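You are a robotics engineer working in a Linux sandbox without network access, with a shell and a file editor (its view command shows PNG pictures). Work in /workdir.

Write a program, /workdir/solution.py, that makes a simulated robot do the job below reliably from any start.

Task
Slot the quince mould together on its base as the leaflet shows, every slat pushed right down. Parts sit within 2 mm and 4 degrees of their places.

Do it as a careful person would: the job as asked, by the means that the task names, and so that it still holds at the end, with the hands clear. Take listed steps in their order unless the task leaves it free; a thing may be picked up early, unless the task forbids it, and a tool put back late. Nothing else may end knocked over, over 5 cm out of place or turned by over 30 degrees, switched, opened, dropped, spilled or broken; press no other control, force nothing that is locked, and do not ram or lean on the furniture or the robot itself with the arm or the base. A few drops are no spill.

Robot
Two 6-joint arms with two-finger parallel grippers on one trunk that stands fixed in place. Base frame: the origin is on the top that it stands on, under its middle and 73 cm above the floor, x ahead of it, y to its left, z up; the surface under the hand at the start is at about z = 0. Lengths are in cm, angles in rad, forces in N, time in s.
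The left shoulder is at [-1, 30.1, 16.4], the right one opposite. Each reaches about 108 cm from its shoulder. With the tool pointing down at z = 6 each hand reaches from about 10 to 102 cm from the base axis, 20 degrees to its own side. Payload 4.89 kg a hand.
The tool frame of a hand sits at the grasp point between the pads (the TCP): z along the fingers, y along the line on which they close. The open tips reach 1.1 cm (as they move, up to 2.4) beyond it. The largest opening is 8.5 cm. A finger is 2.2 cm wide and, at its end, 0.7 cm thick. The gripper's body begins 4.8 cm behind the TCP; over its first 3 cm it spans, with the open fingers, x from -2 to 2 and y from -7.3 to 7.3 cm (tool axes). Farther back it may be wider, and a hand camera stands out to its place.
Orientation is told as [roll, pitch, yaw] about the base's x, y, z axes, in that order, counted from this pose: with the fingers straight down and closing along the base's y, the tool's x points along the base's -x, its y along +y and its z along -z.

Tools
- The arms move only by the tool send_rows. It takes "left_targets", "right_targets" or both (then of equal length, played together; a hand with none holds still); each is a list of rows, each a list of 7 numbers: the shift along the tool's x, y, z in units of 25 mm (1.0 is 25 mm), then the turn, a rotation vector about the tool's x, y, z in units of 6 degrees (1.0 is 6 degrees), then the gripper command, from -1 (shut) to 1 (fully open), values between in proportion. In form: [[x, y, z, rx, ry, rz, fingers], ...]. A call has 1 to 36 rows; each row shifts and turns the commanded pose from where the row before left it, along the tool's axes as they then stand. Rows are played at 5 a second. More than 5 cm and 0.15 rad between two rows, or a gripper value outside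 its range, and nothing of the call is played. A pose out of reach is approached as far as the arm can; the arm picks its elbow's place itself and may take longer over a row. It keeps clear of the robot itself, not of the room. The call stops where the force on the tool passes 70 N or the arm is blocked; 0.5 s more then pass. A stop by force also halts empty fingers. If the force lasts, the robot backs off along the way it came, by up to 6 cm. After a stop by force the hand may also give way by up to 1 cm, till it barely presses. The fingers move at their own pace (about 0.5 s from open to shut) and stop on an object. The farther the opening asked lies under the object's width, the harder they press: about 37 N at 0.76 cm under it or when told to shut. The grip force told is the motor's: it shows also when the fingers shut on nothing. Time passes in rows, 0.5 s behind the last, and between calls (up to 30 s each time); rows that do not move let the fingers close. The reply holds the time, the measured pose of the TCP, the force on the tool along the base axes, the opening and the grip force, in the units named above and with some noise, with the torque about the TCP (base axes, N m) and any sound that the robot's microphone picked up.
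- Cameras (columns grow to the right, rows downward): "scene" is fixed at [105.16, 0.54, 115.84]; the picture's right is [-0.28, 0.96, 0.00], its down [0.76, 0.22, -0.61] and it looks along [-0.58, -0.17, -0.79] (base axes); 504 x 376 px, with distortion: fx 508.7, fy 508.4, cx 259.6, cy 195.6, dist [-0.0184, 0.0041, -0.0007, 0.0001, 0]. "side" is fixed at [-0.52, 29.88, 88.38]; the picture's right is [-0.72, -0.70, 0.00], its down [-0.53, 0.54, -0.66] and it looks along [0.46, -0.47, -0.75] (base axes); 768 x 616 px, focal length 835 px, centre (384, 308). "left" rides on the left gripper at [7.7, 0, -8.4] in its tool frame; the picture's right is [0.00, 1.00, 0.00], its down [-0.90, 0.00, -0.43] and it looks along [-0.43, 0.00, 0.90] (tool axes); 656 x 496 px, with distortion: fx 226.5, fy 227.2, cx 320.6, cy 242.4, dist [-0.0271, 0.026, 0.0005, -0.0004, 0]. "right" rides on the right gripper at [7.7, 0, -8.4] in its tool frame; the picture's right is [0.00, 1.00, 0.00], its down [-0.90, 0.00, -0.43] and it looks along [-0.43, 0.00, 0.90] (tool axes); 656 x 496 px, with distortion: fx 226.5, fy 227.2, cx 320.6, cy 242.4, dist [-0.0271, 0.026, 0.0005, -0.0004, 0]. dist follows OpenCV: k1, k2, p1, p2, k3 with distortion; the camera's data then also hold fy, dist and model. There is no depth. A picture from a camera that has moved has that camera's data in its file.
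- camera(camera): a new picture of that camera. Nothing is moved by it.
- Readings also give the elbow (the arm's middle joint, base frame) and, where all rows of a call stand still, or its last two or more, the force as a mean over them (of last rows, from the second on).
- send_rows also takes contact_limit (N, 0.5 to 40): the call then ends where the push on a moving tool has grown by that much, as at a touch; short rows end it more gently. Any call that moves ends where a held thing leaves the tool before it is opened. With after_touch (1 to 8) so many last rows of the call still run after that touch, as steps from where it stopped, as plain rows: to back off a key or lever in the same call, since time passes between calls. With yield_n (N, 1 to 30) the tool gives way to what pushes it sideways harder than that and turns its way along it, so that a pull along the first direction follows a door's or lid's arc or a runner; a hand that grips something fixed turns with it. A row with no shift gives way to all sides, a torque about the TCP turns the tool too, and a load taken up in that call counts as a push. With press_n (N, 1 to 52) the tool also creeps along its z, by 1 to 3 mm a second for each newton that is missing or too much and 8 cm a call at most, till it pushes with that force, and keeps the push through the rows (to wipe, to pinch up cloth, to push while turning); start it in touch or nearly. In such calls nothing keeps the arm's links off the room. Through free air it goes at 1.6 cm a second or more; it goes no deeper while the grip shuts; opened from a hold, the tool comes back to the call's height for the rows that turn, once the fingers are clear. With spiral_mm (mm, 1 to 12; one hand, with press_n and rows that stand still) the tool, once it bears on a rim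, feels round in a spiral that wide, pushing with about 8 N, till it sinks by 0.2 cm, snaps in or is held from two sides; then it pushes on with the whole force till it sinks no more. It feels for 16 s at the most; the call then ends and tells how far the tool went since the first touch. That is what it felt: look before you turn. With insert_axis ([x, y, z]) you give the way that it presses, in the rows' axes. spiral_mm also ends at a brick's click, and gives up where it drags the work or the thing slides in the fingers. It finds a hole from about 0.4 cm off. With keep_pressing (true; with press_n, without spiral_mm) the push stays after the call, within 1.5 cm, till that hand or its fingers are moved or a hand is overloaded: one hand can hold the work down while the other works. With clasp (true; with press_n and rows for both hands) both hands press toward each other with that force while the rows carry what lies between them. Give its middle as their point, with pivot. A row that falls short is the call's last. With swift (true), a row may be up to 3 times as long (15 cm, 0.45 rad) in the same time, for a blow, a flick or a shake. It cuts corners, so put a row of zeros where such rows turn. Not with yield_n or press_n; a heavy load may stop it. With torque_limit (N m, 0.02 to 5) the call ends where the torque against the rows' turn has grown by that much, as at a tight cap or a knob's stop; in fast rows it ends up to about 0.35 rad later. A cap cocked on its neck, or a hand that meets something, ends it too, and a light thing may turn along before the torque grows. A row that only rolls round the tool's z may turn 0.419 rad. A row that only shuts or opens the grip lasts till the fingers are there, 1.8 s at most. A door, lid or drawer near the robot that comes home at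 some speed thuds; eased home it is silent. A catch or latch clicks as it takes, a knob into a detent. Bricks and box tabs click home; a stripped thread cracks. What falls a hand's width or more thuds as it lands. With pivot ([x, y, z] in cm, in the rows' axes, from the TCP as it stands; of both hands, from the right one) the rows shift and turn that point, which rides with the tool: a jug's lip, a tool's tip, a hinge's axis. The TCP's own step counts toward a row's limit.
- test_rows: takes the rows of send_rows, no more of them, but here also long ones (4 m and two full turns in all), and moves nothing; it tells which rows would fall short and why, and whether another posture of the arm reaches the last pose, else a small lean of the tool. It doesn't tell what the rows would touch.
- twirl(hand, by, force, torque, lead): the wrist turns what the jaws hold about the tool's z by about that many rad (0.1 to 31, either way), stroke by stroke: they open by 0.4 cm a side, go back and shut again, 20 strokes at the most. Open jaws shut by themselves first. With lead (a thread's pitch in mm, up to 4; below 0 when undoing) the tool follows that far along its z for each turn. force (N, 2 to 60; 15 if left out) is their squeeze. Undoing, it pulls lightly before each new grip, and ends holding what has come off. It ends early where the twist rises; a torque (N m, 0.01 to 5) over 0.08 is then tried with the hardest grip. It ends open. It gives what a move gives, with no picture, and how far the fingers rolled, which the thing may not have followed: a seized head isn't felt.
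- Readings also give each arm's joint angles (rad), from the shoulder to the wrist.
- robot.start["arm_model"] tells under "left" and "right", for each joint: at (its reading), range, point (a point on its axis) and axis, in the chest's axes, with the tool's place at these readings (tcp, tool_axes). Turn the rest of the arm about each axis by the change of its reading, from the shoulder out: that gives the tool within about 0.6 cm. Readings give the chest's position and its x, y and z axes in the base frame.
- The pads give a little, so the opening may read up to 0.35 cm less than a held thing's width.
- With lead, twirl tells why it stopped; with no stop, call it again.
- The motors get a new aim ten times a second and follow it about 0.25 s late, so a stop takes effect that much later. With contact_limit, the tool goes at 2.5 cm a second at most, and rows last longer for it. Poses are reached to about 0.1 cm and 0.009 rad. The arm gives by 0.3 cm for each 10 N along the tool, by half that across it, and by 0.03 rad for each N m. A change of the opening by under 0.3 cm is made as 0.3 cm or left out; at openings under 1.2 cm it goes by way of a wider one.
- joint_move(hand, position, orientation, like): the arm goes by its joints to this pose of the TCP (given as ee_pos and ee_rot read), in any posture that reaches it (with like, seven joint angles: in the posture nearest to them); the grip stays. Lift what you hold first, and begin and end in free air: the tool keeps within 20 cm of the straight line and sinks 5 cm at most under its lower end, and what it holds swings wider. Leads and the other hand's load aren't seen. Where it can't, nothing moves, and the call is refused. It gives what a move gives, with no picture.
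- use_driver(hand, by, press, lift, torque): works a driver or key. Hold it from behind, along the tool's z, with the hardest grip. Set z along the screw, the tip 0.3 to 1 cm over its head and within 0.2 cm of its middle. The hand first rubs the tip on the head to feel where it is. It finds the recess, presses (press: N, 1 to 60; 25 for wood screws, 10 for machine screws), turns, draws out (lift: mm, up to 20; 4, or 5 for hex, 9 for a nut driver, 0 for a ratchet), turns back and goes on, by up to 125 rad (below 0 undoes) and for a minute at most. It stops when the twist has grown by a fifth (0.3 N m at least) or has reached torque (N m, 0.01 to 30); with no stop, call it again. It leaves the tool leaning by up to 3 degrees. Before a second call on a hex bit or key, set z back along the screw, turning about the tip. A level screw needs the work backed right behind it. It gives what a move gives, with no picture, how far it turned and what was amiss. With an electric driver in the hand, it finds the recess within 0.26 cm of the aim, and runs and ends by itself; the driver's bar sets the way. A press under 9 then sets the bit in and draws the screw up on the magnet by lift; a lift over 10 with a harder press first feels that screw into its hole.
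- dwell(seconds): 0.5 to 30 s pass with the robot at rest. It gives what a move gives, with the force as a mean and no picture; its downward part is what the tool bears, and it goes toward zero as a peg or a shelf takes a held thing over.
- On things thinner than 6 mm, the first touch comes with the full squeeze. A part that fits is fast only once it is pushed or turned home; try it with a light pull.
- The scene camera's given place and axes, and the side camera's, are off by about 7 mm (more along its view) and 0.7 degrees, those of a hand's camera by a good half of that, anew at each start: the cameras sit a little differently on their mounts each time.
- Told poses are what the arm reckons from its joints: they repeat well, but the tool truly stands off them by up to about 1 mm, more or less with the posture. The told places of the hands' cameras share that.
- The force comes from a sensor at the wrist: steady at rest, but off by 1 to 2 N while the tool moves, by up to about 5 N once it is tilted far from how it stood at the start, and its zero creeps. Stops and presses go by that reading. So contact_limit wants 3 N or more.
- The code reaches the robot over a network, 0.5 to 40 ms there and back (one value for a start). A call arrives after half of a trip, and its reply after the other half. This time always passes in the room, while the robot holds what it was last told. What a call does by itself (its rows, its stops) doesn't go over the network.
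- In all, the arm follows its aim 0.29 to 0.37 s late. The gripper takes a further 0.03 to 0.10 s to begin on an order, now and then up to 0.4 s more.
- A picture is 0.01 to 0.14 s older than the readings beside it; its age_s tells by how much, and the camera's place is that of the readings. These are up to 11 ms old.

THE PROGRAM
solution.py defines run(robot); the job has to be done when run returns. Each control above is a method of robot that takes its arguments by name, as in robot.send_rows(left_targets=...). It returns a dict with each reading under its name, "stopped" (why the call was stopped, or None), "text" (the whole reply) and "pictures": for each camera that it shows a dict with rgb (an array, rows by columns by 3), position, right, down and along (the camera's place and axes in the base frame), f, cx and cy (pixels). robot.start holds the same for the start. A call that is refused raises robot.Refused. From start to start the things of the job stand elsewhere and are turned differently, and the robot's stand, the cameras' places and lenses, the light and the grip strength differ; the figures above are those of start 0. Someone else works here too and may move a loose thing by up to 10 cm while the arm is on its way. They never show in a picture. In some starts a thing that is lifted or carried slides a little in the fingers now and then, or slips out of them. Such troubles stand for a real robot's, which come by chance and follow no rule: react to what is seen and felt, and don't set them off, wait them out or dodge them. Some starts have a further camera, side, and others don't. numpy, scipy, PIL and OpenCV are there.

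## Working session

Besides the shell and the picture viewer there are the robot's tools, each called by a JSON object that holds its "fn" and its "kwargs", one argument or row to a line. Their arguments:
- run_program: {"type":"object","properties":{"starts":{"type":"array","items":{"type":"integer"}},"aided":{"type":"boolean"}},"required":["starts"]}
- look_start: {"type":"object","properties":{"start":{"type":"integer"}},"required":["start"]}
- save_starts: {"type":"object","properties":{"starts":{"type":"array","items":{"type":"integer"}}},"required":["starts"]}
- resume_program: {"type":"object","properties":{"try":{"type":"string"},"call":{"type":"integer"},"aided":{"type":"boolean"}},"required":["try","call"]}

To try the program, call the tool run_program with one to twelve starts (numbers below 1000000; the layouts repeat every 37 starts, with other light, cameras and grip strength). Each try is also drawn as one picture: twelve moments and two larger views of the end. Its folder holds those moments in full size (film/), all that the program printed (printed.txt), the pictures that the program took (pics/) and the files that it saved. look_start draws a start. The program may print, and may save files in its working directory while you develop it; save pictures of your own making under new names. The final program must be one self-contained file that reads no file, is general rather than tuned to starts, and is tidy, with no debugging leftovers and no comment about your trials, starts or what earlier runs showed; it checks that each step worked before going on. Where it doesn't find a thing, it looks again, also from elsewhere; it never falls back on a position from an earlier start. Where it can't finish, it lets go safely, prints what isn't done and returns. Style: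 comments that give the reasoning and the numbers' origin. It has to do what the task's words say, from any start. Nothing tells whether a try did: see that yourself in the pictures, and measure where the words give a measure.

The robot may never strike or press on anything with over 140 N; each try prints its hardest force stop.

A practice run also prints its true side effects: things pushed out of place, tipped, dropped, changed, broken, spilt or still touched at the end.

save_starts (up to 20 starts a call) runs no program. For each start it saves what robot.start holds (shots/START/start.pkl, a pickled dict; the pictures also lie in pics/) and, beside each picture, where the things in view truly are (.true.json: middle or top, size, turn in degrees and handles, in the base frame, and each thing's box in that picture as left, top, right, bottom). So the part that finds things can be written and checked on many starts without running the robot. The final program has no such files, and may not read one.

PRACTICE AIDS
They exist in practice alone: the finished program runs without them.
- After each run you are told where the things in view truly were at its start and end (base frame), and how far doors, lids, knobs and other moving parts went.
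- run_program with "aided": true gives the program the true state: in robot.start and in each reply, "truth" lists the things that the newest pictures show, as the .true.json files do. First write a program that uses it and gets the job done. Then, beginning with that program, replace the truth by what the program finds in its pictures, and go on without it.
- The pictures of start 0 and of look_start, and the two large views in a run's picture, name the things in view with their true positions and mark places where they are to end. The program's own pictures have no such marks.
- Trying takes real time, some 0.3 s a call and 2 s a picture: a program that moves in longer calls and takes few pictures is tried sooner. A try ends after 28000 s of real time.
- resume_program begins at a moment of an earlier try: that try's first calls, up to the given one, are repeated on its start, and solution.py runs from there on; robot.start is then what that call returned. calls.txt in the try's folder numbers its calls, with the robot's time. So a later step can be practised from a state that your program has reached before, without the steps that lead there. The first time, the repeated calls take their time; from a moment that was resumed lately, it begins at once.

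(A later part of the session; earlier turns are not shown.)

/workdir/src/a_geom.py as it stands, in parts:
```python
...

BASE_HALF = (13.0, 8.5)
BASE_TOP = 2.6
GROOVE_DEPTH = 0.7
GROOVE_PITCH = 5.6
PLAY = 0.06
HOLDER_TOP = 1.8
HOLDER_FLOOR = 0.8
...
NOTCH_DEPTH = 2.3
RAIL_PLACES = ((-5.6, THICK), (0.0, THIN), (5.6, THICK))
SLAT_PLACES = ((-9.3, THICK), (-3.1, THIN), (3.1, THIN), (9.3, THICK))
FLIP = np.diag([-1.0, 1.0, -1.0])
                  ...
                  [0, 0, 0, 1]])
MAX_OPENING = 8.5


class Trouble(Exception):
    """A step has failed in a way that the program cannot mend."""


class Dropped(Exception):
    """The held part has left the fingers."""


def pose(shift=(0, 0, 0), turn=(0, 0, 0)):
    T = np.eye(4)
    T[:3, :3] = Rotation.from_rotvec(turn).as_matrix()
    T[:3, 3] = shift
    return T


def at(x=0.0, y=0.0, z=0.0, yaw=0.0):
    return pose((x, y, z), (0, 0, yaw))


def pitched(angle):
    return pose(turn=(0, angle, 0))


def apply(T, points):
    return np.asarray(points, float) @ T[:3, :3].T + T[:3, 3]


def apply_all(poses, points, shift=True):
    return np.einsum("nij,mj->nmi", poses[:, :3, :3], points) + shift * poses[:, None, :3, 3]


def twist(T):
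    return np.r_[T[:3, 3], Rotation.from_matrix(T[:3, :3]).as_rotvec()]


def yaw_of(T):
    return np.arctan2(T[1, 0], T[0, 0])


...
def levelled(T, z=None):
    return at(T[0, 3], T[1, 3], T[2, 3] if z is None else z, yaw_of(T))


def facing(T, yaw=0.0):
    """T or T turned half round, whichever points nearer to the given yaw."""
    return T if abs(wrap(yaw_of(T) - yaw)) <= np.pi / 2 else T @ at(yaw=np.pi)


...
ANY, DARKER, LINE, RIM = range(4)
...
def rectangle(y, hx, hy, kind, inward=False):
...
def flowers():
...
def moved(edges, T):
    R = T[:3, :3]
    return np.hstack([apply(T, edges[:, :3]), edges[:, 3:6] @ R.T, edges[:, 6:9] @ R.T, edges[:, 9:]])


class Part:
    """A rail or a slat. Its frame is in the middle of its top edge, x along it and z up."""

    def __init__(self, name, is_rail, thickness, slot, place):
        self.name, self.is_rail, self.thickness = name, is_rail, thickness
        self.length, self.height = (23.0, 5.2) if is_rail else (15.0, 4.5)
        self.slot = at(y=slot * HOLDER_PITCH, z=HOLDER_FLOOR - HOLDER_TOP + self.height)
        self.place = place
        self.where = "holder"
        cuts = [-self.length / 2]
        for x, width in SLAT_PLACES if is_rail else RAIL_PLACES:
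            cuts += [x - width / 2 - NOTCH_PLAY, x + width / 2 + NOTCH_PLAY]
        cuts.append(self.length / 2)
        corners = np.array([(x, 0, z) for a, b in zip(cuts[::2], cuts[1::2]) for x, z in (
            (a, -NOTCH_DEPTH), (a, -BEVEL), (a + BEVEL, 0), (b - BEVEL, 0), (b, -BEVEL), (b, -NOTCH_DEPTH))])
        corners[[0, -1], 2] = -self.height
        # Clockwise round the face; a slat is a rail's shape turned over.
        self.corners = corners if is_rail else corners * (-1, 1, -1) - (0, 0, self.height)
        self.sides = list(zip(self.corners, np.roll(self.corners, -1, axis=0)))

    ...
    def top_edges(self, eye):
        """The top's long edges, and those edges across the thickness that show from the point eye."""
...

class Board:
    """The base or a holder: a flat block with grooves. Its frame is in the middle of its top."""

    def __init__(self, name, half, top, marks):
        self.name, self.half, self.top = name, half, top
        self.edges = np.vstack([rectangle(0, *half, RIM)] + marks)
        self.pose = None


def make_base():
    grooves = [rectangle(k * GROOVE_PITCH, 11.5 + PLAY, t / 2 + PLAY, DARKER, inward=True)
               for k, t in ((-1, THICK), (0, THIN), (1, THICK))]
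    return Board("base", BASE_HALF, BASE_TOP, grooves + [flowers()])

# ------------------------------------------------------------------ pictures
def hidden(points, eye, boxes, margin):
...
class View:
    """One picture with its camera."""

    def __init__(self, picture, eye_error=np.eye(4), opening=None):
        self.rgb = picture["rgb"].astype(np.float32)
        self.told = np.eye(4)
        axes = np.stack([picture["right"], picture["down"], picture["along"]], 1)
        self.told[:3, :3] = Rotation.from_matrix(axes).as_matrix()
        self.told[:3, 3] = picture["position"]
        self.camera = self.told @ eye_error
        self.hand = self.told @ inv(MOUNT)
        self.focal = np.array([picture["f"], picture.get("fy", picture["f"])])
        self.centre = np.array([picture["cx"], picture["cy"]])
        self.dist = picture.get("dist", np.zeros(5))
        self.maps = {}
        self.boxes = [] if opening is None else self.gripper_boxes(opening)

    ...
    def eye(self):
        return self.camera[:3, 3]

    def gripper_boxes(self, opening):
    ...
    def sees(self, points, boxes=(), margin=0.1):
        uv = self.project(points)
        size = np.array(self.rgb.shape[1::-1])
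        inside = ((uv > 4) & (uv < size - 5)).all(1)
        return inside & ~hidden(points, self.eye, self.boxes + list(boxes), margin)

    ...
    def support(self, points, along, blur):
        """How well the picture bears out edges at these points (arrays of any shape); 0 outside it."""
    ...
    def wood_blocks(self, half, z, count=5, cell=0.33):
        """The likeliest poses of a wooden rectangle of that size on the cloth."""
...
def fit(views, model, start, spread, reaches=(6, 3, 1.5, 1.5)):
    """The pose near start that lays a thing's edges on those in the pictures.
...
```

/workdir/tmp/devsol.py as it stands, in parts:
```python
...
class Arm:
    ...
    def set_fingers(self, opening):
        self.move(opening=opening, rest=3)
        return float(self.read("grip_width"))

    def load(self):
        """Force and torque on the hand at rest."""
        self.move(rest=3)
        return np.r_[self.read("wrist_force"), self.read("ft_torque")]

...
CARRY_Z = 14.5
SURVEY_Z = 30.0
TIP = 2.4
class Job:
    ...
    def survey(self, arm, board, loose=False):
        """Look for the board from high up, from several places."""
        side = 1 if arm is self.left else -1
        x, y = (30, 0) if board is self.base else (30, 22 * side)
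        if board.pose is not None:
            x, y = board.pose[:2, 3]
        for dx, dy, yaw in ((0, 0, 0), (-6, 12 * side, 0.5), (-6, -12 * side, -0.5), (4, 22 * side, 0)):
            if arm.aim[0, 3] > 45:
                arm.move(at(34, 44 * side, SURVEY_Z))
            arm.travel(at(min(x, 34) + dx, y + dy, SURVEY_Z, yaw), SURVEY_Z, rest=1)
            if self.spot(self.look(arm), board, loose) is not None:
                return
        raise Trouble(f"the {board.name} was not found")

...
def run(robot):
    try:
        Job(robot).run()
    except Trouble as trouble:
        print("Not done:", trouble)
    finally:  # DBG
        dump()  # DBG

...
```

View /workdir/tmp/a.png

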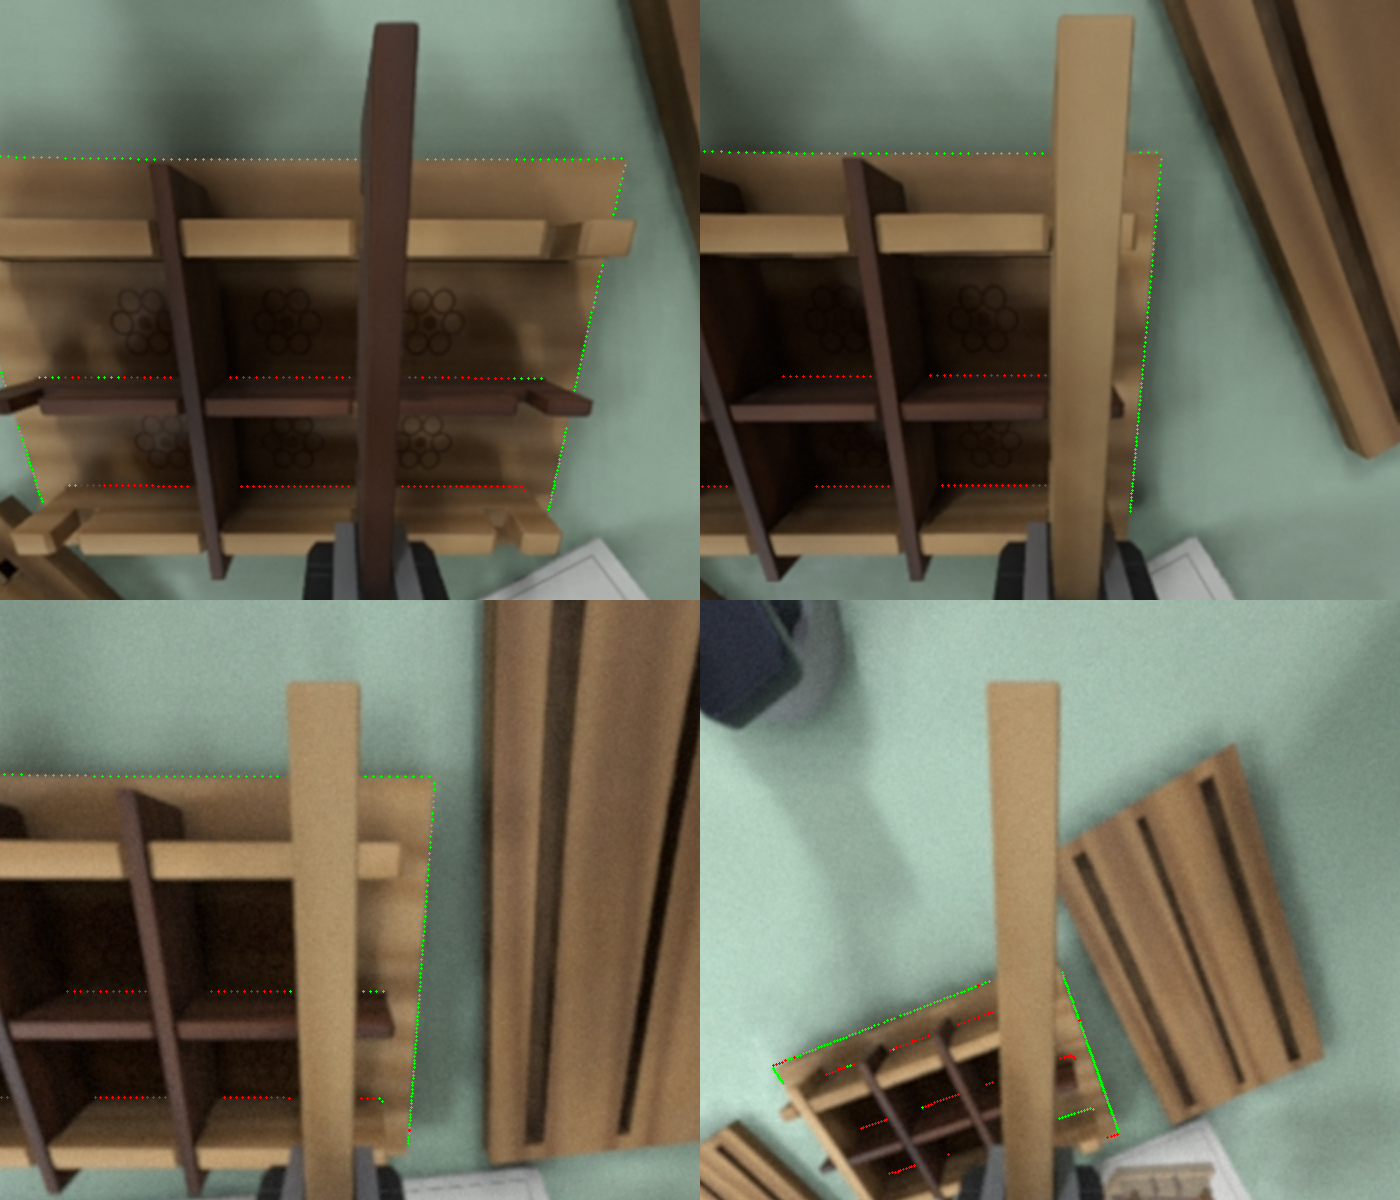

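```bash
cd /workdir
python3 - <<'E'
p='/workdir/src/a_geom.py'; s=open(p).read()
a=s.index('class Board:'); b=s.index('# ------------------------------------------------------------------ pictures')
s=s[:a]+'''class Board:
    """The base or a holder: a flat block with grooves. Its frame is in the middle of its top."""

    def __init__(self, name, half, top):
        self.name, self.half, self.top = name, half, top
        self.pose = None

    def box(self):
        return self.pose @ at(z=-self.top / 2), np.array([*self.half, self.top / 2])


'''+s[b:]
s=s.replace('''    def __init__(self, name, is_rail, thickness, slot, place):
        self.name, self.is_rail, self.thickness = name, is_rail, thickness
''','''    def __init__(self, name, is_rail, thickness, holder, slot, place):
        self.name, self.is_rail, self.thickness, self.holder = name, is_rail, thickness, holder
''')
s=s.replace('''        self.where = "holder"
        cuts''','''        self.where = "holder"  # then "hand", "base", or "loose" if it is anywhere else
        self.grasp = None  # its pose in the hand's frame
        cuts''')
s=s.replace("GROOVE_PITCH = 5.6\n","").replace("BASE_HALF = (13.0, 8.5)\n","")
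s=s.replace('''class Dropped(Exception)''','''class Setback(Exception):
    """A step has failed, and is worth another try.""" 


class Dropped(Setback)'''.replace('""" \n','"""\n'))
open(p,'w').write(s)
E
cat > src/b_scene.py <<'E'


# ------------------------------------------------------------------ what is known of the table
class Scene:
    """The boards and parts, and where the pictures last showed them."""

    def __init__(self):
        self.base = Board("base", (13.0, 8.5), BASE_TOP)
        rail_holder = Board("rail holder", (12.7, 7.2), HOLDER_TOP)
        slat_holder = Board("slat holder", (8.7, 9.6), HOLDER_TOP)
        self.boards = [self.base, rail_holder, slat_holder]
        # In the leaflet's order: the rails, the two thin slats, the two end slats.
        self.rails = [Part(name, True, RAIL_PLACES[k][1], rail_holder, k - 1, at(0, RAIL_PLACES[k][0], MOULD_HEIGHT))
                      for name, k in (("middle rail", 1), ("first side rail", 0), ("second side rail", 2))]
        self.slats = [Part(name, False, SLAT_PLACES[k][1], slat_holder, 1.5 - k,
                           at(SLAT_PLACES[k][0], 0, MOULD_HEIGHT, np.pi / 2))
                      for name, k in (("first thin slat", 1), ("second thin slat", 2),
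                                      ("first end slat", 0), ("second end slat", 3))]
        self.parts = self.rails + self.slats

    def standing_on(self, board):
        """The parts that stand in the board, with their poses in its frame."""
        if board is self.base:
            return [(p, p.place) for p in self.parts if p.where == "base"]
        return [(p, p.slot) for p in self.parts if p.where == "holder" and p.holder is board]

    def boxes(self, without=None):
        """All that is known to stand on the table."""
        known = [board for board in self.boards if board.pose is not None]
        return [board.box() for board in known] + [p.box(board.pose @ T) for board in known
                                                   for p, T in self.standing_on(board) if p is not without]

    def board_model(self, board):
        """Only empty grooves show a rim, and the flowers are lost in shade once slats surround them."""
        standing = self.standing_on(board)
        if board is self.base:
            empty = [(p, p.place) for p in self.rails if p.where != "base"]
        else:
            empty = [(p, p.slot) for p in self.parts if p.holder is board and p.where != "holder"]
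        marks = [rectangle(0, *board.half, RIM)]
        marks += [rectangle(T[1, 3], p.length / 2 + PLAY, p.thickness / 2 + PLAY, DARKER, inward=True) for p, T in empty]
        if board is self.base and all(p.is_rail for p, _ in standing):
            marks.append(flowers())

        def model(view, T):
            tops = [moved(p.top_edges(apply(inv(T @ Q), view.eye)), Q) for p, Q in standing if board is not self.base]
            edges = np.vstack(marks + tops)
            return edges[view.sees(apply(T, edges[:, :3]), [p.box(T @ Q) for p, Q in standing])]
        return model

    def spot(self, view, board, search=False):
        """The board's pose in this view, or None. It is looked for where it was, with search also elsewhere."""
        model = self.board_model(board)
        # Boards lie flat, but an uncalibrated camera makes them seem a little off the table.
        spread = [1, 1, 0.1, 0.004, 0.004, 0.1] if view.calibrated else [1, 1, 0.4, 0.015, 0.015, 0.1]

        def fits():
            if board.pose is not None:
                yield fit([view], model, board.pose, spread, (3, 2, 1.5, 1.5))
                yield fit([view], model, board.pose, spread, (10, 6, 3, 1.5, 1.5))
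            if search:
                starts = [facing(T, 0 if board.pose is None else yaw_of(board.pose))
                          for T in view.wood_blocks(board.half, board.top)]
                starts = [levelled(fit([view], model, T, spread, (12, 8, 5)).pose, board.top) for T in starts]
                yield from sorted((fit([view], model, T, spread) for T in starts), key=lambda f: -f.share)

        for found in fits():
            log(" spot", view.no, board.name, fmt(found.pose), round(found.share, 2), found.count)  # DBG
            if found.share > (0.62 if board is self.base else 0.55) and found.count > 80:
                board.pose = levelled(found.pose, board.top)
                return found.pose
        return None

    def top_model(self, part, others=()):
        def model(view, T):
            edges = part.top_edges(apply(inv(T), view.eye))
            return edges[view.sees(apply(T, edges[:, :3]), others, margin=0)]
        return model

    def stands_at(self, views, part, T):
        """Fit of a part that should stand at T. In its groove it may lean by up to 0.15 rad either way."""
        foot = at(z=-part.height)
        model = self.top_model(part, self.boxes(without=part))
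        fits = [fit(views, model, T @ foot @ pose(turn=(lean, 0, 0)) @ inv(foot), [0.1, 0.15, 0.2, 0, 0.02, 0.01], (4, 2, 1.5))
                for lean in (0, -0.06, 0.06, -0.13, 0.13)]
        return max(fits, key=lambda f: f.share + 0.15 * (f is fits[0]))


def grasp_in(view, part):
    """Where the part sits in the fingers now, and how well the picture bears that out (0 to 1).

    It can only move in the plane of the pads. A grid of such slides is scored against the picture,
    the best are refined, and one of them replaces the old grasp only if it is clearly better.
    """
    pads = at(z=-1.3)

    def model(view, T):
        edges = part.top_edges(apply(inv(T), view.eye))
        points = apply(T, edges[:, :3])
        return edges[view.sees(points, margin=0) & (np.abs(apply(inv(view.hand), points)[:, 0]) > 1.5)]

    def scores(grasps, like, blur):
        edges = model(view, view.hand @ like)
        # The edges across the part tell how it slid; of the long ones, the near stretch tells its depth.
        across = np.abs(edges[:, 4]) > 0.5
        weight = np.where(across, 1, norm(apply(view.hand @ like, edges[:, :3]) - view.eye, axis=1) ** -2)
        for kind in (across, ~across):
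            weight[kind] *= 0.5 / (weight[kind].sum() + 1e-9)
        poses = view.hand @ grasps
        seen = view.support(apply_all(poses, edges[:, :3]), apply_all(poses, edges[:, 3:6], False), blur) @ weight
        # Weight pulls a part down, and turns it only if it is held off its middle, as a slat is.
        change = inv(pads) @ grasps @ inv(part.grasp) @ pads
        x, z, pitch = change[:, 0, 3], change[:, 2, 3], change[:, 0, 2]
        odd = (x / 0.3) ** 2 + (z / np.where(z > 0, 0.3, 4)) ** 2
        odd += (pitch / np.where((pitch > 0) | part.is_rail, 0.04, 0.3)) ** 2
        return seen - 0.25 * odd / (odd + 2)

    def refined(grasp, spread):
        grasp = inv(view.hand) @ fit([view], model, view.hand @ grasp, spread, (3, 1.5, 1.5)).pose
        return grasp, scores(grasp[None], grasp, 0.8)[0]

    kept, score = refined(part.grasp, [0.1, 0.05, 0.05, 0, 0.005, 0.005])
    turned = np.array([pads @ pitched(a) @ inv(pads) @ kept for a in np.arange(-0.36, 0.2, 0.012)])
    shifts = np.array([at(x, 0, z) for x in np.arange(-0.3, 0.31, 0.1) for z in np.arange(-2.6, 0.81, 0.1)])
    grid = (shifts[:, None] @ turned).reshape(-1, 4, 4)
    rough = scores(grid, kept, 1.5)
    slid = []
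    for _ in range(5):
        best = grid[rough.argmax()]
        rough[(norm(grid[:, :3, 3] - best[:3, 3], axis=1) < 0.25) & (np.abs(grid[:, 0, 2] - best[0, 2]) < 0.03)] = -1
        slid.append(refined(best, [0.1, 0.05, 0.1, 0, 0.008, 0.005]))
    other = max(slid, key=lambda s: s[1])
    return other if other[1] > score + 0.08 else (kept, score)
E
git mv 2>/dev/null; mv src/b_arm.py src/d_arm.py; mv src/c_task.py src/e_task.py
cat > src/d_arm.py <<'E'


# ------------------------------------------------------------------ the arms
class Arm:
    """One arm. Rows add to the commanded pose, so that pose is tracked here as aim."""

    def __init__(self, robot, side):
        self.robot, self.side = robot, side
        self.sign = 1 if side == "left" else -1
        self.reply = robot.start
        self.opening = MAX_OPENING
        self.bias = np.zeros(3)
        self.eye_error = None
        self.aim = self.measured()
        self.held = None
        # Stretched out sideways, the upper arm stands upright and out of the other hand's way.
        # The way there leads round the leaflet, through the gate.
        self.rest = at(52, 52 * self.sign, SURVEY_Z)
        self.gate = at(32, 46 * self.sign, SURVEY_Z)

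    @property
    def parked(self):
        return norm(self.aim[:3, 3] - self.rest[:3, 3]) < 2

    def read(self, name):
        return np.array(self.reply[f"{self.side}_{name}"], float)

    def measured(self):
        T = np.eye(4)
        T[:3, :3] = Rotation.from_euler("xyz", self.read("ee_rot")).as_matrix()
        T[:3, 3] = self.read("ee_pos") + self.bias
        return T

    def rows(self, goals, step, turn):
        rows = []
        for start, goal in zip([self.aim, *goals], goals):
            shift, spin = goal[:3, 3] - start[:3, 3], twist(inv(start) @ goal)[3:]
            n = max(1, int(np.ceil(max(norm(shift) / step, norm(spin) / turn))))
            for k in range(n):
                R = start[:3, :3] @ Rotation.from_rotvec(spin * k / n).as_matrix()
                rows.append([*FLIP @ R.T @ shift / n / 2.5, *FLIP @ spin / n / np.radians(6)])
        return rows

    def targets(self, rows):
        return {f"{self.side}_targets": [[*map(float, row), 2 * self.opening / MAX_OPENING - 1] for row in rows]}

    def reaches(self, goals):
        try:
            text = self.robot.test_rows(**self.targets(self.rows(goals, 10, 0.4)))["text"]
        except self.robot.Refused:
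            return False
        if "short" in text: log("  no reach", self.side, fmt(goals[-1]), text[text.find("(row"):][:70])  # DBG
        return "short" not in text

    def move(self, *goals, opening=None, step=4.0, turn=0.13, rest=0, **limits):
        """Go through the goals in straight lines, then stand for rest rows. False if it didn't get there."""
        if opening is not None:
            self.opening = min(opening, MAX_OPENING)
        rows = self.rows(goals, step, turn) + [np.zeros(6)] * rest
        self.aim = goals[-1].copy() if goals else self.aim
        for k in range(0, len(rows), 36):
            self.reply = self.robot.send_rows(**self.targets(rows[k:k + 36]), **limits)
            note(self)  # DBG
            if self.reply["stopped"] or "out of reach" in self.reply["text"]:
                self.aim = self.measured()
                self.check_hold()
                return False
        self.check_hold()
        return True

    def check_hold(self):
        """Shut fingers read zero; on the thinnest part they read 0.6."""
        if self.held is not None and self.read("grip_width") < 0.25:
            self.held.where, self.held = "loose", None
            raise Dropped

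    def go(self, *goals, **how):
        if not self.move(*goals, **how):
            raise Setback(f"the {self.side} arm was held up")

    def rise(self, z, **how):
        if self.aim[2, 3] < z:
            self.move(at(z=z - self.aim[2, 3]) @ self.aim, **how)

    def route(self, goal, z):
        """Up to height z, across, and down to the goal. The wrist can't turn through the far side."""
        def over(T):
            return at(z=max(0.0, z - T[2, 3])) @ T

        start = self.gate if self.parked else over(self.aim)
        stops = [start, over(goal), goal]
        if abs(yaw_of(goal) - yaw_of(start)) > 3:
            stops.insert(1, at(*(start[:3, 3] + stops[1][:3, 3]) / 2, (yaw_of(goal) + yaw_of(start)) / 2))
        return [T for T, before in zip(stops, [self.aim, *stops]) if T is goal or not np.allclose(T, before)]

    def travel(self, goal, z=CARRY_Z, **how):
        self.go(*self.route(goal, z), rest=1, **how)

    def park(self):
        if not self.parked:
            self.go(*self.route(self.gate, CARRY_Z + 6), self.rest)

    def set_fingers(self, opening):
        self.move(opening=opening, rest=3)
        return float(self.read("grip_width"))

    def force(self):
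        """The force on the hand as a mean at rest, where it is good to 0.5 N."""
        self.move(rest=3)
        return self.read("wrist_force")

    def look(self, free=True):
        """A picture from the hand's camera. Its told pose is finer than the tool's, so it trims the aim."""
        reply = self.robot.camera(camera=self.side)
        truth(self, reply)  # DBG
        view = View(reply["pictures"][self.side], self.eye_error, float(self.read("grip_width")))
        view.no = shot(self, reply["pictures"][self.side])  # DBG
        self.bias += 0.5 * (view.hand[:3, 3] - self.measured()[:3, 3])
        if free:
            error = twist(inv(self.aim) @ view.hand)
            self.aim = self.aim @ pose(0.25 * error[:3], 0.25 * error[3:])
        return view
E
cat > src/e_task.py <<'E'


# ------------------------------------------------------------------ the job
class Job:
    def __init__(self, robot):
        self.left, self.right = Arm(robot, "left"), Arm(robot, "right")
        self.scene = Scene()
        self.base = self.scene.base

    def other(self, arm):
        return self.right if arm is self.left else self.left

    def look(self, arm, free=True):
        """A picture in which the held part, wherever it has slid, is known to hide things."""
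        view = arm.look(free)
        part = arm.held
        if part is not None:
            part.grasp, score = grasp_in(view, part)
            log(" grasp", view.no, fmt(part.grasp), round(score, 2), "w", arm.read("grip_width"))  # DBG
            view.boxes.append(part.box(view.hand @ part.grasp))
        return view

    # -------------------------------------------------------------- finding the boards
    def survey(self, arm, board):
        """Look for the board from high up, from several places."""
        x, y = (30, 0) if board is self.base else (30, 22 * arm.sign)
        if board.pose is not None:
            x, y = board.pose[:2, 3]
        for dx, dy, yaw in ((0, 0, 0), (-5, 10, 0.5), (-5, -10, -0.5), (4, 20, 0), (4, -20, 0), (-9, 0, 0)):
            goal = at(np.clip(x, 28, 34) + dx, y + dy * arm.sign, SURVEY_Z, yaw * arm.sign)
            if arm.reaches(arm.route(goal, SURVEY_Z)):
                arm.travel(goal, SURVEY_Z)
                if self.scene.spot(self.look(arm), board, search=True) is not None:
                    return
        raise Setback(f"the {board.name} was not found")

    def calibrate(self, arm):
        """Find how the hand's camera truly sits, from four views of the base that have to agree."""
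        self.other(arm).park()
        self.survey(arm, self.base)
        seen = []
        for yaw, dy in ((-1.3, 0), (0, 5), (0, -5), (1.3, 0)):
            arm.travel(at(*self.base.pose[:2, 3], CARRY_Z, yaw) @ at(3, dy))
            view = arm.look()
            T = self.scene.spot(view, self.base, search=True)
            if T is None:
                raise Setback("the base was lost from sight")
            T = fit([view], self.scene.board_model(self.base), T, [1, 1, 1, 0.1, 0.1, 0.1], (1.5, 1.5)).pose
            seen.append((view.told, inv(view.camera) @ T))

        def miss(x):
            # Each term over what it may be off: 0.2 mm and 1.5 mrad a view, 4 mm and 10 mrad the mount.
            to_base = inv(self.base.pose @ at(*x[6:]))
            each = [twist(to_base @ told @ pose(x[:3], x[3:6]) @ T) / np.repeat([0.02, 0.0015], 3) for told, T in seen]
            return np.r_[np.concatenate(each), x[:3] / 0.4, x[3:6] / 0.01, x[8] / 0.02]

        found = least_squares(miss, np.zeros(10), x_scale="jac")
        log("calib", arm.side, found.x, np.abs(found.fun).max())  # DBG
        if np.abs(found.fun).max() > 5:
            raise Setback("the views of the base disagree")
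        arm.eye_error = pose(found.x[:3], found.x[3:6])
        self.base.pose = levelled(self.base.pose @ at(*found.x[6:]), BASE_TOP)

    # -------------------------------------------------------------- taking a part from its holder
    def choose_hold(self, part):
        """An arm and a grasp that reach the part. Close to an arm's foot, the hand has to lean outward."""
        near = self.left if part.holder.pose[1, 3] > -10 else self.right
        T = facing(part.holder.pose @ part.slot)
        for arm in (near, self.other(near)):
            self.other(arm).park()
            for lean in (0, 0.15, 0.3):
                grasp = pitched(-lean) @ part.hold
                goal = T @ inv(grasp)
                if arm.reaches(arm.route(goal, CARRY_Z)):
                    return arm, grasp
        raise Setback(f"no arm reaches the {part.name}")

    def take(self, part):
        holder = part.holder
        if holder.pose is None:
            arm = self.left if part.is_rail else self.right
            self.other(arm).park()
            self.survey(arm, holder)
        arm, grasp = self.choose_hold(part)

        def goal():
            return facing(holder.pose @ part.slot) @ inv(grasp)

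        aimed = goal()
        arm.travel(at(z=5) @ aimed, opening=part.thickness + 2.0)
        if self.scene.spot(arm.look(), holder) is None:
            self.survey(arm, holder)
        if norm(goal()[:3, 3] - aimed[:3, 3]) > 1 or abs(arm.aim[2, 3] - aimed[2, 3] - 5) > 1:
            raise Setback(f"the {holder.name} has moved")
        arm.go(at(z=3.5) @ goal())
        arm.go(goal(), step=0.5, contact_limit=6)
        view = arm.look()
        T = facing(holder.pose @ part.slot)
        found = self.scene.stands_at([view], part, T)
        log(" part", view.no, fmt(inv(T) @ found.pose), round(found.share, 2), found.count)  # DBG
        if found.share < 0.3:
            part.where = "loose"
            raise Setback(f"the {part.name} is not in its slot")
        # Closing stands the part upright in the middle of the fingers.
        self.close_on(arm, part, at(y=-(inv(view.hand) @ T)[1, 3]) @ inv(view.hand) @ T, part.thickness)
        self.look(arm, free=False)
        arm.go(at(z=1.6) @ arm.aim, step=0.4)
        return arm

    def close_on(self, arm, part, grasp, width):
        before = arm.opening
        if abs(arm.set_fingers(0) - width) > 0.25:
            arm.set_fingers(before)
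            part.where = "loose"
            raise Setback(f"the fingers missed the {part.name}")
        arm.held, part.grasp, part.where = part, grasp, "hand"

    # -------------------------------------------------------------- setting a part in
    def line_up(self, arm, part, offset, point, tolerance):
        """Bring the held part to offset from its seat, and this point of it to within tolerance.

        Each picture shows both the part and the base, so the camera's own error drops out. The arm
        lands at random within 0.5 mm of its aim, so it backs off and lands anew till it is close enough.
        """
        for yaw in (0, np.pi):
            seat = facing(self.base.pose @ part.place, yaw)
            if arm.reaches(arm.route(seat @ inv(part.grasp), CARRY_Z)):
                break
        else:
            raise Setback(f"the {arm.side} arm does not reach the place of the {part.name}")

        def wanted():
            return facing(self.base.pose @ part.place, yaw_of(seat)) @ offset

        arm.travel(at(z=3) @ wanted() @ inv(part.grasp))
        for _ in range(14):
            view = self.look(arm)
            seen = self.scene.spot(view, self.base)
            if seen is None:
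                self.survey(arm, self.base)
                raise Setback("the base has moved")
            target = at(z=np.clip(seen[2, 3] - BASE_TOP, -0.1, 0.1)) @ wanted()
            goal = target @ inv(part.grasp)
            error = apply(inv(target) @ view.hand @ part.grasp, point) - point
            turn = twist(inv(goal) @ view.hand)[3:]
            log(" err", error, turn)  # DBG
            if np.abs(turn).max() < 0.007:
                if (np.abs(error) < tolerance).all():
                    return
                goal[:3, :3] = arm.aim[:3, :3]
                goal[:3, 3] = view.hand[:3, 3] - target[:3, :3] @ error
            if norm(error[:2]) > 1.5:
                arm.travel(at(z=3) @ goal)
            else:
                arm.go(at(0.4, 0.4, 0.8) @ goal, goal, rest=1)
        raise Setback(f"the {part.name} could not be lined up")

    def height_over_seat(self, arm, part):
        return (arm.measured() @ part.grasp)[2, 3] - BASE_TOP - MOULD_HEIGHT

    def set_rail(self, arm, part):
        """A groove has 1.2 mm of play and no lead-in. So the rail's near corner goes in first, slides
        to the groove's end, and the rest follows like a blade of scissors, guided by the groove's sides."""
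        slope, inset = 0.045, 0.3
        corner = pose((-part.length / 2, 0, -part.height))
        hover = corner @ pose((inset, 0, GROOVE_DEPTH + 0.4), (0, -slope, 0)) @ inv(corner)
        self.line_up(arm, part, hover, corner[:3, 3], (0.1, 0.025, 0.1))
        free = arm.force()
        along = (arm.aim @ part.grasp)[:3, 0] * (1, 1, 0)

        def bears(limit):
            load = arm.force() - free
            log("  load", load, round(load @ along, 1))  # DBG
            return load[2] > limit

        # A rail's end gives 1 mm for each 1.4 N, so one that lies on the rim shows 3 N or more.
        arm.go(at(z=-0.8) @ arm.aim, step=0.2)
        if bears(1.8):
            raise Setback(f"the {part.name} met the groove's rim")
        for shift in (inset + 0.12, 0.15, 0.15, 0.15):
            arm.go(pose(-shift * along) @ arm.aim, step=0.2)
            load = arm.force() - free
            log("  slid", load, round(load @ along, 1))  # DBG
            if load @ along > 1.2:
                break
        pivot = part.grasp @ corner
        arm.go(at(z=-0.05) @ arm.aim @ pivot @ pitched(slope) @ inv(pivot), step=0.12)
        if bears(2.5):
            raise Setback(f"the far end of the {part.name} met the groove's rim")
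        arm.move(pose(0.06 * along - (0, 0, 0.7)) @ arm.aim, step=0.15, contact_limit=7)
        log("  down", round(self.height_over_seat(arm, part), 2))  # DBG

    def set_slat(self, arm, part):
        """The notches' bevels take up 2 mm. Past them, a slat that binds is let go and pushed home after."""
        self.line_up(arm, part, at(z=part.height + 0.9), np.array([0, 0, -part.height]), (0.08, 0.06, 0.2))
        arm.move(at(z=-part.height - 1.3) @ arm.aim, step=0.3, contact_limit=9)
        log("  down", round(self.height_over_seat(arm, part), 2))  # DBG
        if self.height_over_seat(arm, part) > NOTCH_DEPTH - 0.6:
            raise Setback(f"the {part.name} did not enter the notches")

    def let_go(self, arm, part):
        arm.held, part.where = None, "base"
        arm.set_fingers(part.thickness + 1.2)
        arm.go(at(z=BASE_TOP + MOULD_HEIGHT + TIP + 2.5 - arm.aim[2, 3]) @ arm.aim, step=1.5, rest=1)

    def push_home(self, arm, part):
        """Press a slat's middle with the shut fingertips. True if it is then flush with the rails."""
        top = facing(self.base.pose @ part.place, yaw_of(arm.aim)) @ at(z=TIP)
        arm.travel(at(z=2.5) @ top, 0, opening=0)
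        for force in (12, 30):
            arm.move(at(z=-0.6) @ top, step=0.25, contact_limit=force)
            proud = arm.measured()[2, 3] - top[2, 3]
            log("  pushed", force, round(proud, 2), arm.read("wrist_force"))  # DBG
            if proud < 0.15:
                break
        arm.go(at(z=2.5) @ top, step=1.5, rest=1)
        return abs(proud) < 0.2

    def seated(self, views, part):
        """Whether the pictures show the part upright in its place, both ends down."""
        seat = self.base.pose @ part.place
        found = self.scene.stands_at(views, part, seat)
        ends = np.array([[-5.6, 0, 0], [5.6, 0, 0]]) * (2 if part.is_rail else 1)
        off = np.abs(apply(inv(seat) @ found.pose, ends) - ends).max(0)
        log("SEATED?", part.name, [v.no for v in views], fmt(inv(seat) @ found.pose), off, round(found.share, 2), found.count)  # DBG
        return found.share > 0.4 and (off < (0.25, 0.22, 0.35)).all()

    def set_in(self, arm, part):
        (self.set_rail if part.is_rail else self.set_slat)(arm, part)
        self.let_go(arm, part)
        view = arm.look()
        self.scene.spot(view, self.base)
        if not (self.seated([view], part) if part.is_rail else self.push_home(arm, part)):
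            part.where = "loose"
            raise Setback(f"the {part.name} is not in its place")
        if not part.is_rail: self.seated([view], part)  # DBG

    def install(self, part):
        for _ in range(12):
            try:
                if part.where == "holder":
                    self.take(part)
                elif part.where == "loose":
                    self.retrieve(part)
                for arm in (self.left, self.right):
                    if arm.held is part:
                        self.set_in(arm, part)
                if part.where == "base":
                    return
            except Setback as setback:
                log("SETBACK", part.name, repr(setback))  # DBG
                reason = setback
        raise Trouble(f"the {part.name} is not in its place: {reason}")

    def retrieve(self, part):
        collect(self, part)  # DBG
        raise Trouble("a part is loose")

    def run(self):
        for arm in (self.left, self.right):
            arm.rise(38, opening=0)
            arm.travel(arm.rest, 38)
        self.calibrate(self.right)
        self.calibrate(self.left)
        for part in self.scene.parts:
            self.install(part)
        for arm in (self.left, self.right):
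            arm.park()


def run(robot):
    try:
        Job(robot).run()
    except Trouble as trouble:
        print("Not done:", trouble)
    finally:  # DBG
        dump()  # DBG
E
python3 - <<'E'
p='/workdir/src/a_geom.py'; s=open(p).read()
s=s.replace("MAX_OPENING = 8.5\n","MAX_OPENING = 8.5\nTIP = 2.4\nCARRY_Z = 14.5\nSURVEY_Z = 30.0\n")
s=s.replace("PLAY = 0.06\n","MOULD_HEIGHT = 4.5\nPLAY = 0.06\n",1)
s=s.replace("eye_error=np.eye(4), opening=None","eye_error, opening")
s=s.replace("        self.camera = self.told @ eye_error\n","        self.calibrated = eye_error is not None\n        self.camera = self.told @ eye_error if self.calibrated else self.told\n")
s=s.replace("self.boxes = [] if opening is None else self.gripper_boxes(opening)","self.boxes = self.gripper_boxes(opening)")
s=s.replace("        self.place = place\n","        self.place = place\n        # The usual grasp: deep, and on a slat 2.6 off its middle so that the fingers go between the rails.\n        self.hold = at(0, 0, 0.7) if is_rail else at(-2.6, 0, 0.5)\n")
open(p,'w').write(s)
E
cat > src/z_debug.py <<'E'

import pickle, random
np.set_printoptions(precision=3, suppress=True, linewidth=200)
SHOTS = []
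LOG = []
STATES = []
def log(*a): LOG.append(" ".join(str(x) for x in a))
def fmt(T):
    return "(%.2f %.2f %.2f | %.1f %.1f %.1f)" % (*T[:3, 3], *np.degrees(Rotation.from_matrix(T[:3, :3]).as_euler("xyz")))
def shot(arm, picture):
    p = {k: v for k, v in picture.items() if k != "rgb"}
    p["png"] = cv2.imencode(".png", picture["rgb"])[1]
    SHOTS.append((arm.side, p, arm.eye_error, float(arm.read("grip_width")), arm.reply["clock"]))
    return len(SHOTS) - 1
def state(scene): return dict(boards=[b.pose for b in scene.boards], where=[p.where for p in scene.parts], shot=len(SHOTS))
def dump():
    pickle.dump(SHOTS, open("shots.pkl", "wb")); pickle.dump(STATES, open("states.pkl", "wb")); open("log.txt", "w").write("\n".join(LOG) + "\n")
def note(arm):
    for k, v in arm.reply.items():
        if k not in ("truth", "pictures", "text", "stopped", "clock") and not k.startswith(("left_", "right_", "chest", "stopped", "head")) and "joints allow" not in k:
            log("NOTE", arm.reply["clock"], k[:60], str(v)[:110])
    if arm.reply["stopped"] and "as was asked" not in arm.reply["stopped"]: log("STOP", arm.reply["clock"], arm.reply["stopped"][:110])
def truth(arm, reply):
    if "truth" in reply:
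        t = reply["truth"]; t = t["things"] if isinstance(t, dict) else t
        log("T", len(SHOTS), arm.reply["clock"], "hand", fmt(arm.measured()), [(q["name"], q["centre"], q.get("yaw"), q.get("tilt")) for q in t if "spinner" not in q["name"]])
def collect(job, part):
    arm = job.right if job.left.parked else job.left
    STATES.append(dict(state(job.scene), part=job.scene.parts.index(part), hand=arm.aim.copy()))
    x, y = arm.aim[:2, 3]
    x = np.clip(x, 26, 33)
    for dx, dy, yaw in ((2, -9, 0), (8, 0, 0), (2, 9, 0), (0, 6, 1.2), (0, -6, -1.2)):
        goal = at(x + dx, y + dy, 22, yaw)
        if arm.reaches(arm.route(goal, 22)):
            arm.travel(goal, 22, opening=MAX_OPENING)
            arm.look()

# deliberate drops, for practice only: DROPS(rng) gives the numbers of the carries on which the fingers open
DROPS = None
_run = run
def run(robot):
    if DROPS is None: return _run(robot)
    rng = random.Random(str(robot.start["left_ee_pos"]) + str(robot.start["right_ee_pos"]) + SEED)
    plan = DROPS(rng); count = [0]; armed = [False]
    real = robot.send_rows
    class R:
        def __getattr__(self, k): return getattr(robot, k)
        def send_rows(self, **kw):
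            key = [k for k in kw if k.endswith("_targets")][0]; rows = kw[key]
            if not armed[0]: return real(**kw)
            armed[0] = False
            n = rng.randint(2, len(rows) + 1)
            log("DELIBERATE DROP at row", n, "of", len(rows))
            if n > len(rows): rows = rows + [[0] * 6 + [-1]] * 3; n += 2
            real(**{key: rows[:n - 1] + [r[:6] + [-0.55] for r in (rows + [[0] * 7] * 3)[n - 1:n + 2]]})
            r = dict(real(**{key: [[0] * 6 + [-1]] * 2})); r["stopped"] = "deliberate"
            return r
    travel = Arm.travel
    def hooked(self, goal, z=CARRY_Z, **how):
        import sys
        if self.held is not None and sys._getframe(1).f_code.co_name == "line_up" and self.held not in carried:
            carried.append(self.held)
            armed[0] = len(carried) - 1 in plan
        return travel(self, goal, z, **how)
    carried = []
    Arm.travel = hooked
    _run(R())
E
cat > build.py <<'E'
import sys,glob,re
final=len(sys.argv)>1 and sys.argv[1]=='final'
s=''.join(open(f).read() for f in sorted(glob.glob('/workdir/src/[a-z]_*.py')) if not(final and 'z_debug' in f))
if final: s=''.join(l for l in s.splitlines(True) if not l.rstrip().endswith('# DBG'))
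else: open('/workdir/tmp/devsol.py','w').write(s)
if len(sys.argv)>1 and sys.argv[1]=='drop': s+='\nDROPS = lambda rng: %s\nSEED = %r\n'%(sys.argv[2],sys.argv[3] if len(sys.argv)>3 else '')
compile(s,'solution.py','exec'); open('/workdir/solution.py','w').write(s)
E
python3 build.py && python3 -m pyflakes solution.py 2>/dev/null | head
```

```text
(no output)
```

{"fn": "run_program", "kwargs": {
  "starts": [10,14,7,6]
}}

```text
start 10: the program ran to its end; ended at 297 s after 213 calls; force stops 0; side effects: none; picture: runs/011_start10/film.png
truly, at the start (base frame, cm): mould base middle [22.9, -11.6, 1.3], turned -91.0 degrees; side rail middle [22.6, 21.2, 3.4], turned 0.0 degrees; middle rail middle [22.6, 16.4, 3.4], turned 0.0 degrees; side rail middle [22.6, 11.6, 3.4], turned 0.0 degrees; end slat middle [24.0, -29.8, 3.1], turned 0.0 degrees; thin slat middle [24.0, -34.6, 3.1], turned 0.0 degrees; thin slat middle [24.0, -39.4, 3.1], turned 0.0 degrees; end slat middle [24.0, -44.2, 3.1], turned 0.0 degrees; mould leaflet middle [46.1, -13.7, 13.3], turned -91.0 degrees; rail holder middle [22.6, 16.4, 0.9], turned -90.0 degrees; spinner lid middle [95.0, 3.2, 15.7], turned to -0.0 degrees (shut 0.0, open 100.0)
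truly, at the end (base frame, cm): mould base middle [22.9, -11.6, 1.3], turned -91.0 degrees; side rail middle [28.5, -11.7, 4.5], turned 89.0 degrees; middle rail middle [22.9, -11.6, 4.5], turned 89.0 degrees; side rail middle [17.3, -11.6, 4.5], turned 89.0 degrees; end slat middle [23.0, -2.3, 4.9], turned -1.0 degrees; thin slat middle [22.9, -8.6, 4.9], turned -1.0 degrees; thin slat middle [22.8, -14.8, 4.9], turned -1.0 degrees; end slat middle [22.7, -21.0, 4.9], turned -1.0 degrees; slat holder middle [24.0, -37.1, 0.9], turned -90.0 degrees; mould leaflet middle [46.1, -13.7, 13.3], turned -91.0 degrees
truly, parts that move: spinner lid turns from 0 (shut) to 100 (open) degrees: -0 at the start, -0 to -0 on the way, -0 at the end

start 14: the program ran to its end; ended at 287 s after 206 calls; force stops 0; side effects: none; picture: runs/011_start14/film.png
truly, at the start (base frame, cm): mould base middle [33.2, -6.5, 1.3], turned -87.0 degrees; side rail middle [32.6, 21.2, 3.4], turned 0.0 degrees; middle rail middle [32.6, 16.4, 3.4], turned 0.0 degrees; side rail middle [32.6, 11.6, 3.4], turned 0.0 degrees; end slat middle [33.0, -30.5, 3.1], turned -18.0 degrees; thin slat middle [31.5, -35.1, 3.1], turned -18.0 degrees; thin slat middle [30.0, -39.7, 3.1], turned -18.0 degrees; end slat middle [28.5, -44.2, 3.1], turned -18.0 degrees; mould leaflet middle [56.3, -11.3, 13.3], turned -91.0 degrees; slat holder middle [30.8, -37.4, 0.9], turned -108.0 degrees; rail holder middle [32.6, 16.4, 0.9], turned -90.0 degrees
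truly, at the end (base frame, cm): mould base middle [33.2, -6.5, 1.3], turned -87.0 degrees; side rail middle [38.8, -6.2, 4.5], turned -87.0 degrees; middle rail middle [33.2, -6.5, 4.5], turned -87.0 degrees; side rail middle [27.6, -6.7, 4.5], turned -88.0 degrees; end slat middle [32.9, 2.8, 4.9], turned 3.0 degrees; thin slat middle [33.1, -3.4, 4.9], turned 3.0 degrees; thin slat middle [33.4, -9.6, 4.9], turned 3.0 degrees; end slat middle [33.7, -15.7, 4.9], turned 3.0 degrees; slat holder middle [30.8, -37.3, 0.9], turned -108.0 degrees

start 7: the program ran to its end; ended at 317 s after 222 calls; force stops 0; side effects: none; picture: runs/011_start7/film.png
truly, at the start (base frame, cm): mould base middle [33.4, -7.2, 1.3], turned -98.0 degrees; side rail middle [32.6, 21.2, 3.4], turned 0.0 degrees; middle rail middle [32.6, 16.4, 3.4], turned 0.0 degrees; side rail middle [32.6, 11.6, 3.4], turned 0.0 degrees; end slat middle [34.5, -29.5, 3.1], turned 4.0 degrees; thin slat middle [34.8, -34.3, 3.1], turned 4.0 degrees; thin slat middle [35.2, -39.1, 3.1], turned 4.0 degrees; end slat middle [35.5, -43.8, 3.1], turned 4.0 degrees; mould leaflet middle [56.3, -8.7, 13.3], turned -91.0 degrees; slat holder middle [35.0, -36.7, 0.9], turned -86.0 degrees; rail holder middle [32.6, 16.4, 0.9], turned -90.0 degrees
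truly, at the end (base frame, cm): mould base middle [33.4, -7.3, 1.3], turned -98.0 degrees; side rail middle [27.9, -6.5, 4.5], turned 82.0 degrees; middle rail middle [33.4, -7.3, 4.5], turned 82.0 degrees; side rail middle [39.0, -8.1, 4.5], turned 82.0 degrees; end slat middle [32.1, -16.5, 4.9], turned -8.0 degrees; thin slat middle [33.0, -10.4, 4.9], turned -8.0 degrees; thin slat middle [33.8, -4.3, 4.9], turned -8.0 degrees; end slat middle [34.7, 1.9, 4.9], turned -8.0 degrees; slat holder middle [35.0, -36.6, 0.9], turned -86.0 degrees

start 6: the program ran to its end; ended at 249 s after 183 calls; force stops 0; side effects: none; picture: runs/011_start6/film.png
truly, at the start (base frame, cm): mould base middle [27.8, -9.1, 1.3], turned -124.0 degrees; side rail middle [32.6, 21.2, 3.4], turned 0.0 degrees; middle rail middle [32.6, 16.4, 3.4], turned 0.0 degrees; side rail middle [32.6, 11.6, 3.4], turned 0.0 degrees; end slat middle [32.7, -29.1, 3.1], turned -1.0 degrees; thin slat middle [32.6, -33.9, 3.1], turned -1.0 degrees; thin slat middle [32.5, -38.7, 3.1], turned -1.0 degrees; end slat middle [32.4, -43.5, 3.1], turned -1.0 degrees; mould leaflet middle [55.5, -20.7, 13.3], turned -89.0 degrees; slat holder middle [32.6, -36.3, 0.9], turned -91.0 degrees; rail holder middle [32.6, 16.4, 0.9], turned -90.0 degrees
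truly, at the end (base frame, cm): mould base middle [27.8, -9.1, 1.3], turned -124.0 degrees; side rail middle [23.2, -5.9, 4.5], turned 56.0 degrees; middle rail middle [27.8, -9.1, 4.5], turned 56.0 degrees; side rail middle [32.4, -12.2, 4.5], turned 56.0 degrees; end slat middle [33.2, -29.1, 3.6], turned -1.0 degrees; thin slat middle [26.0, -11.7, 4.9], turned -34.0 degrees; thin slat middle [29.5, -6.5, 4.9], turned -34.0 degrees; end slat middle [32.4, -43.5, 3.1], turned -1.0 degrees; slat holder middle [32.6, -36.3, 0.9], turned -91.0 degrees; mould leaflet middle [55.5, -20.7, 13.3], turned -89.0 degrees
Not done: a part is loose
```

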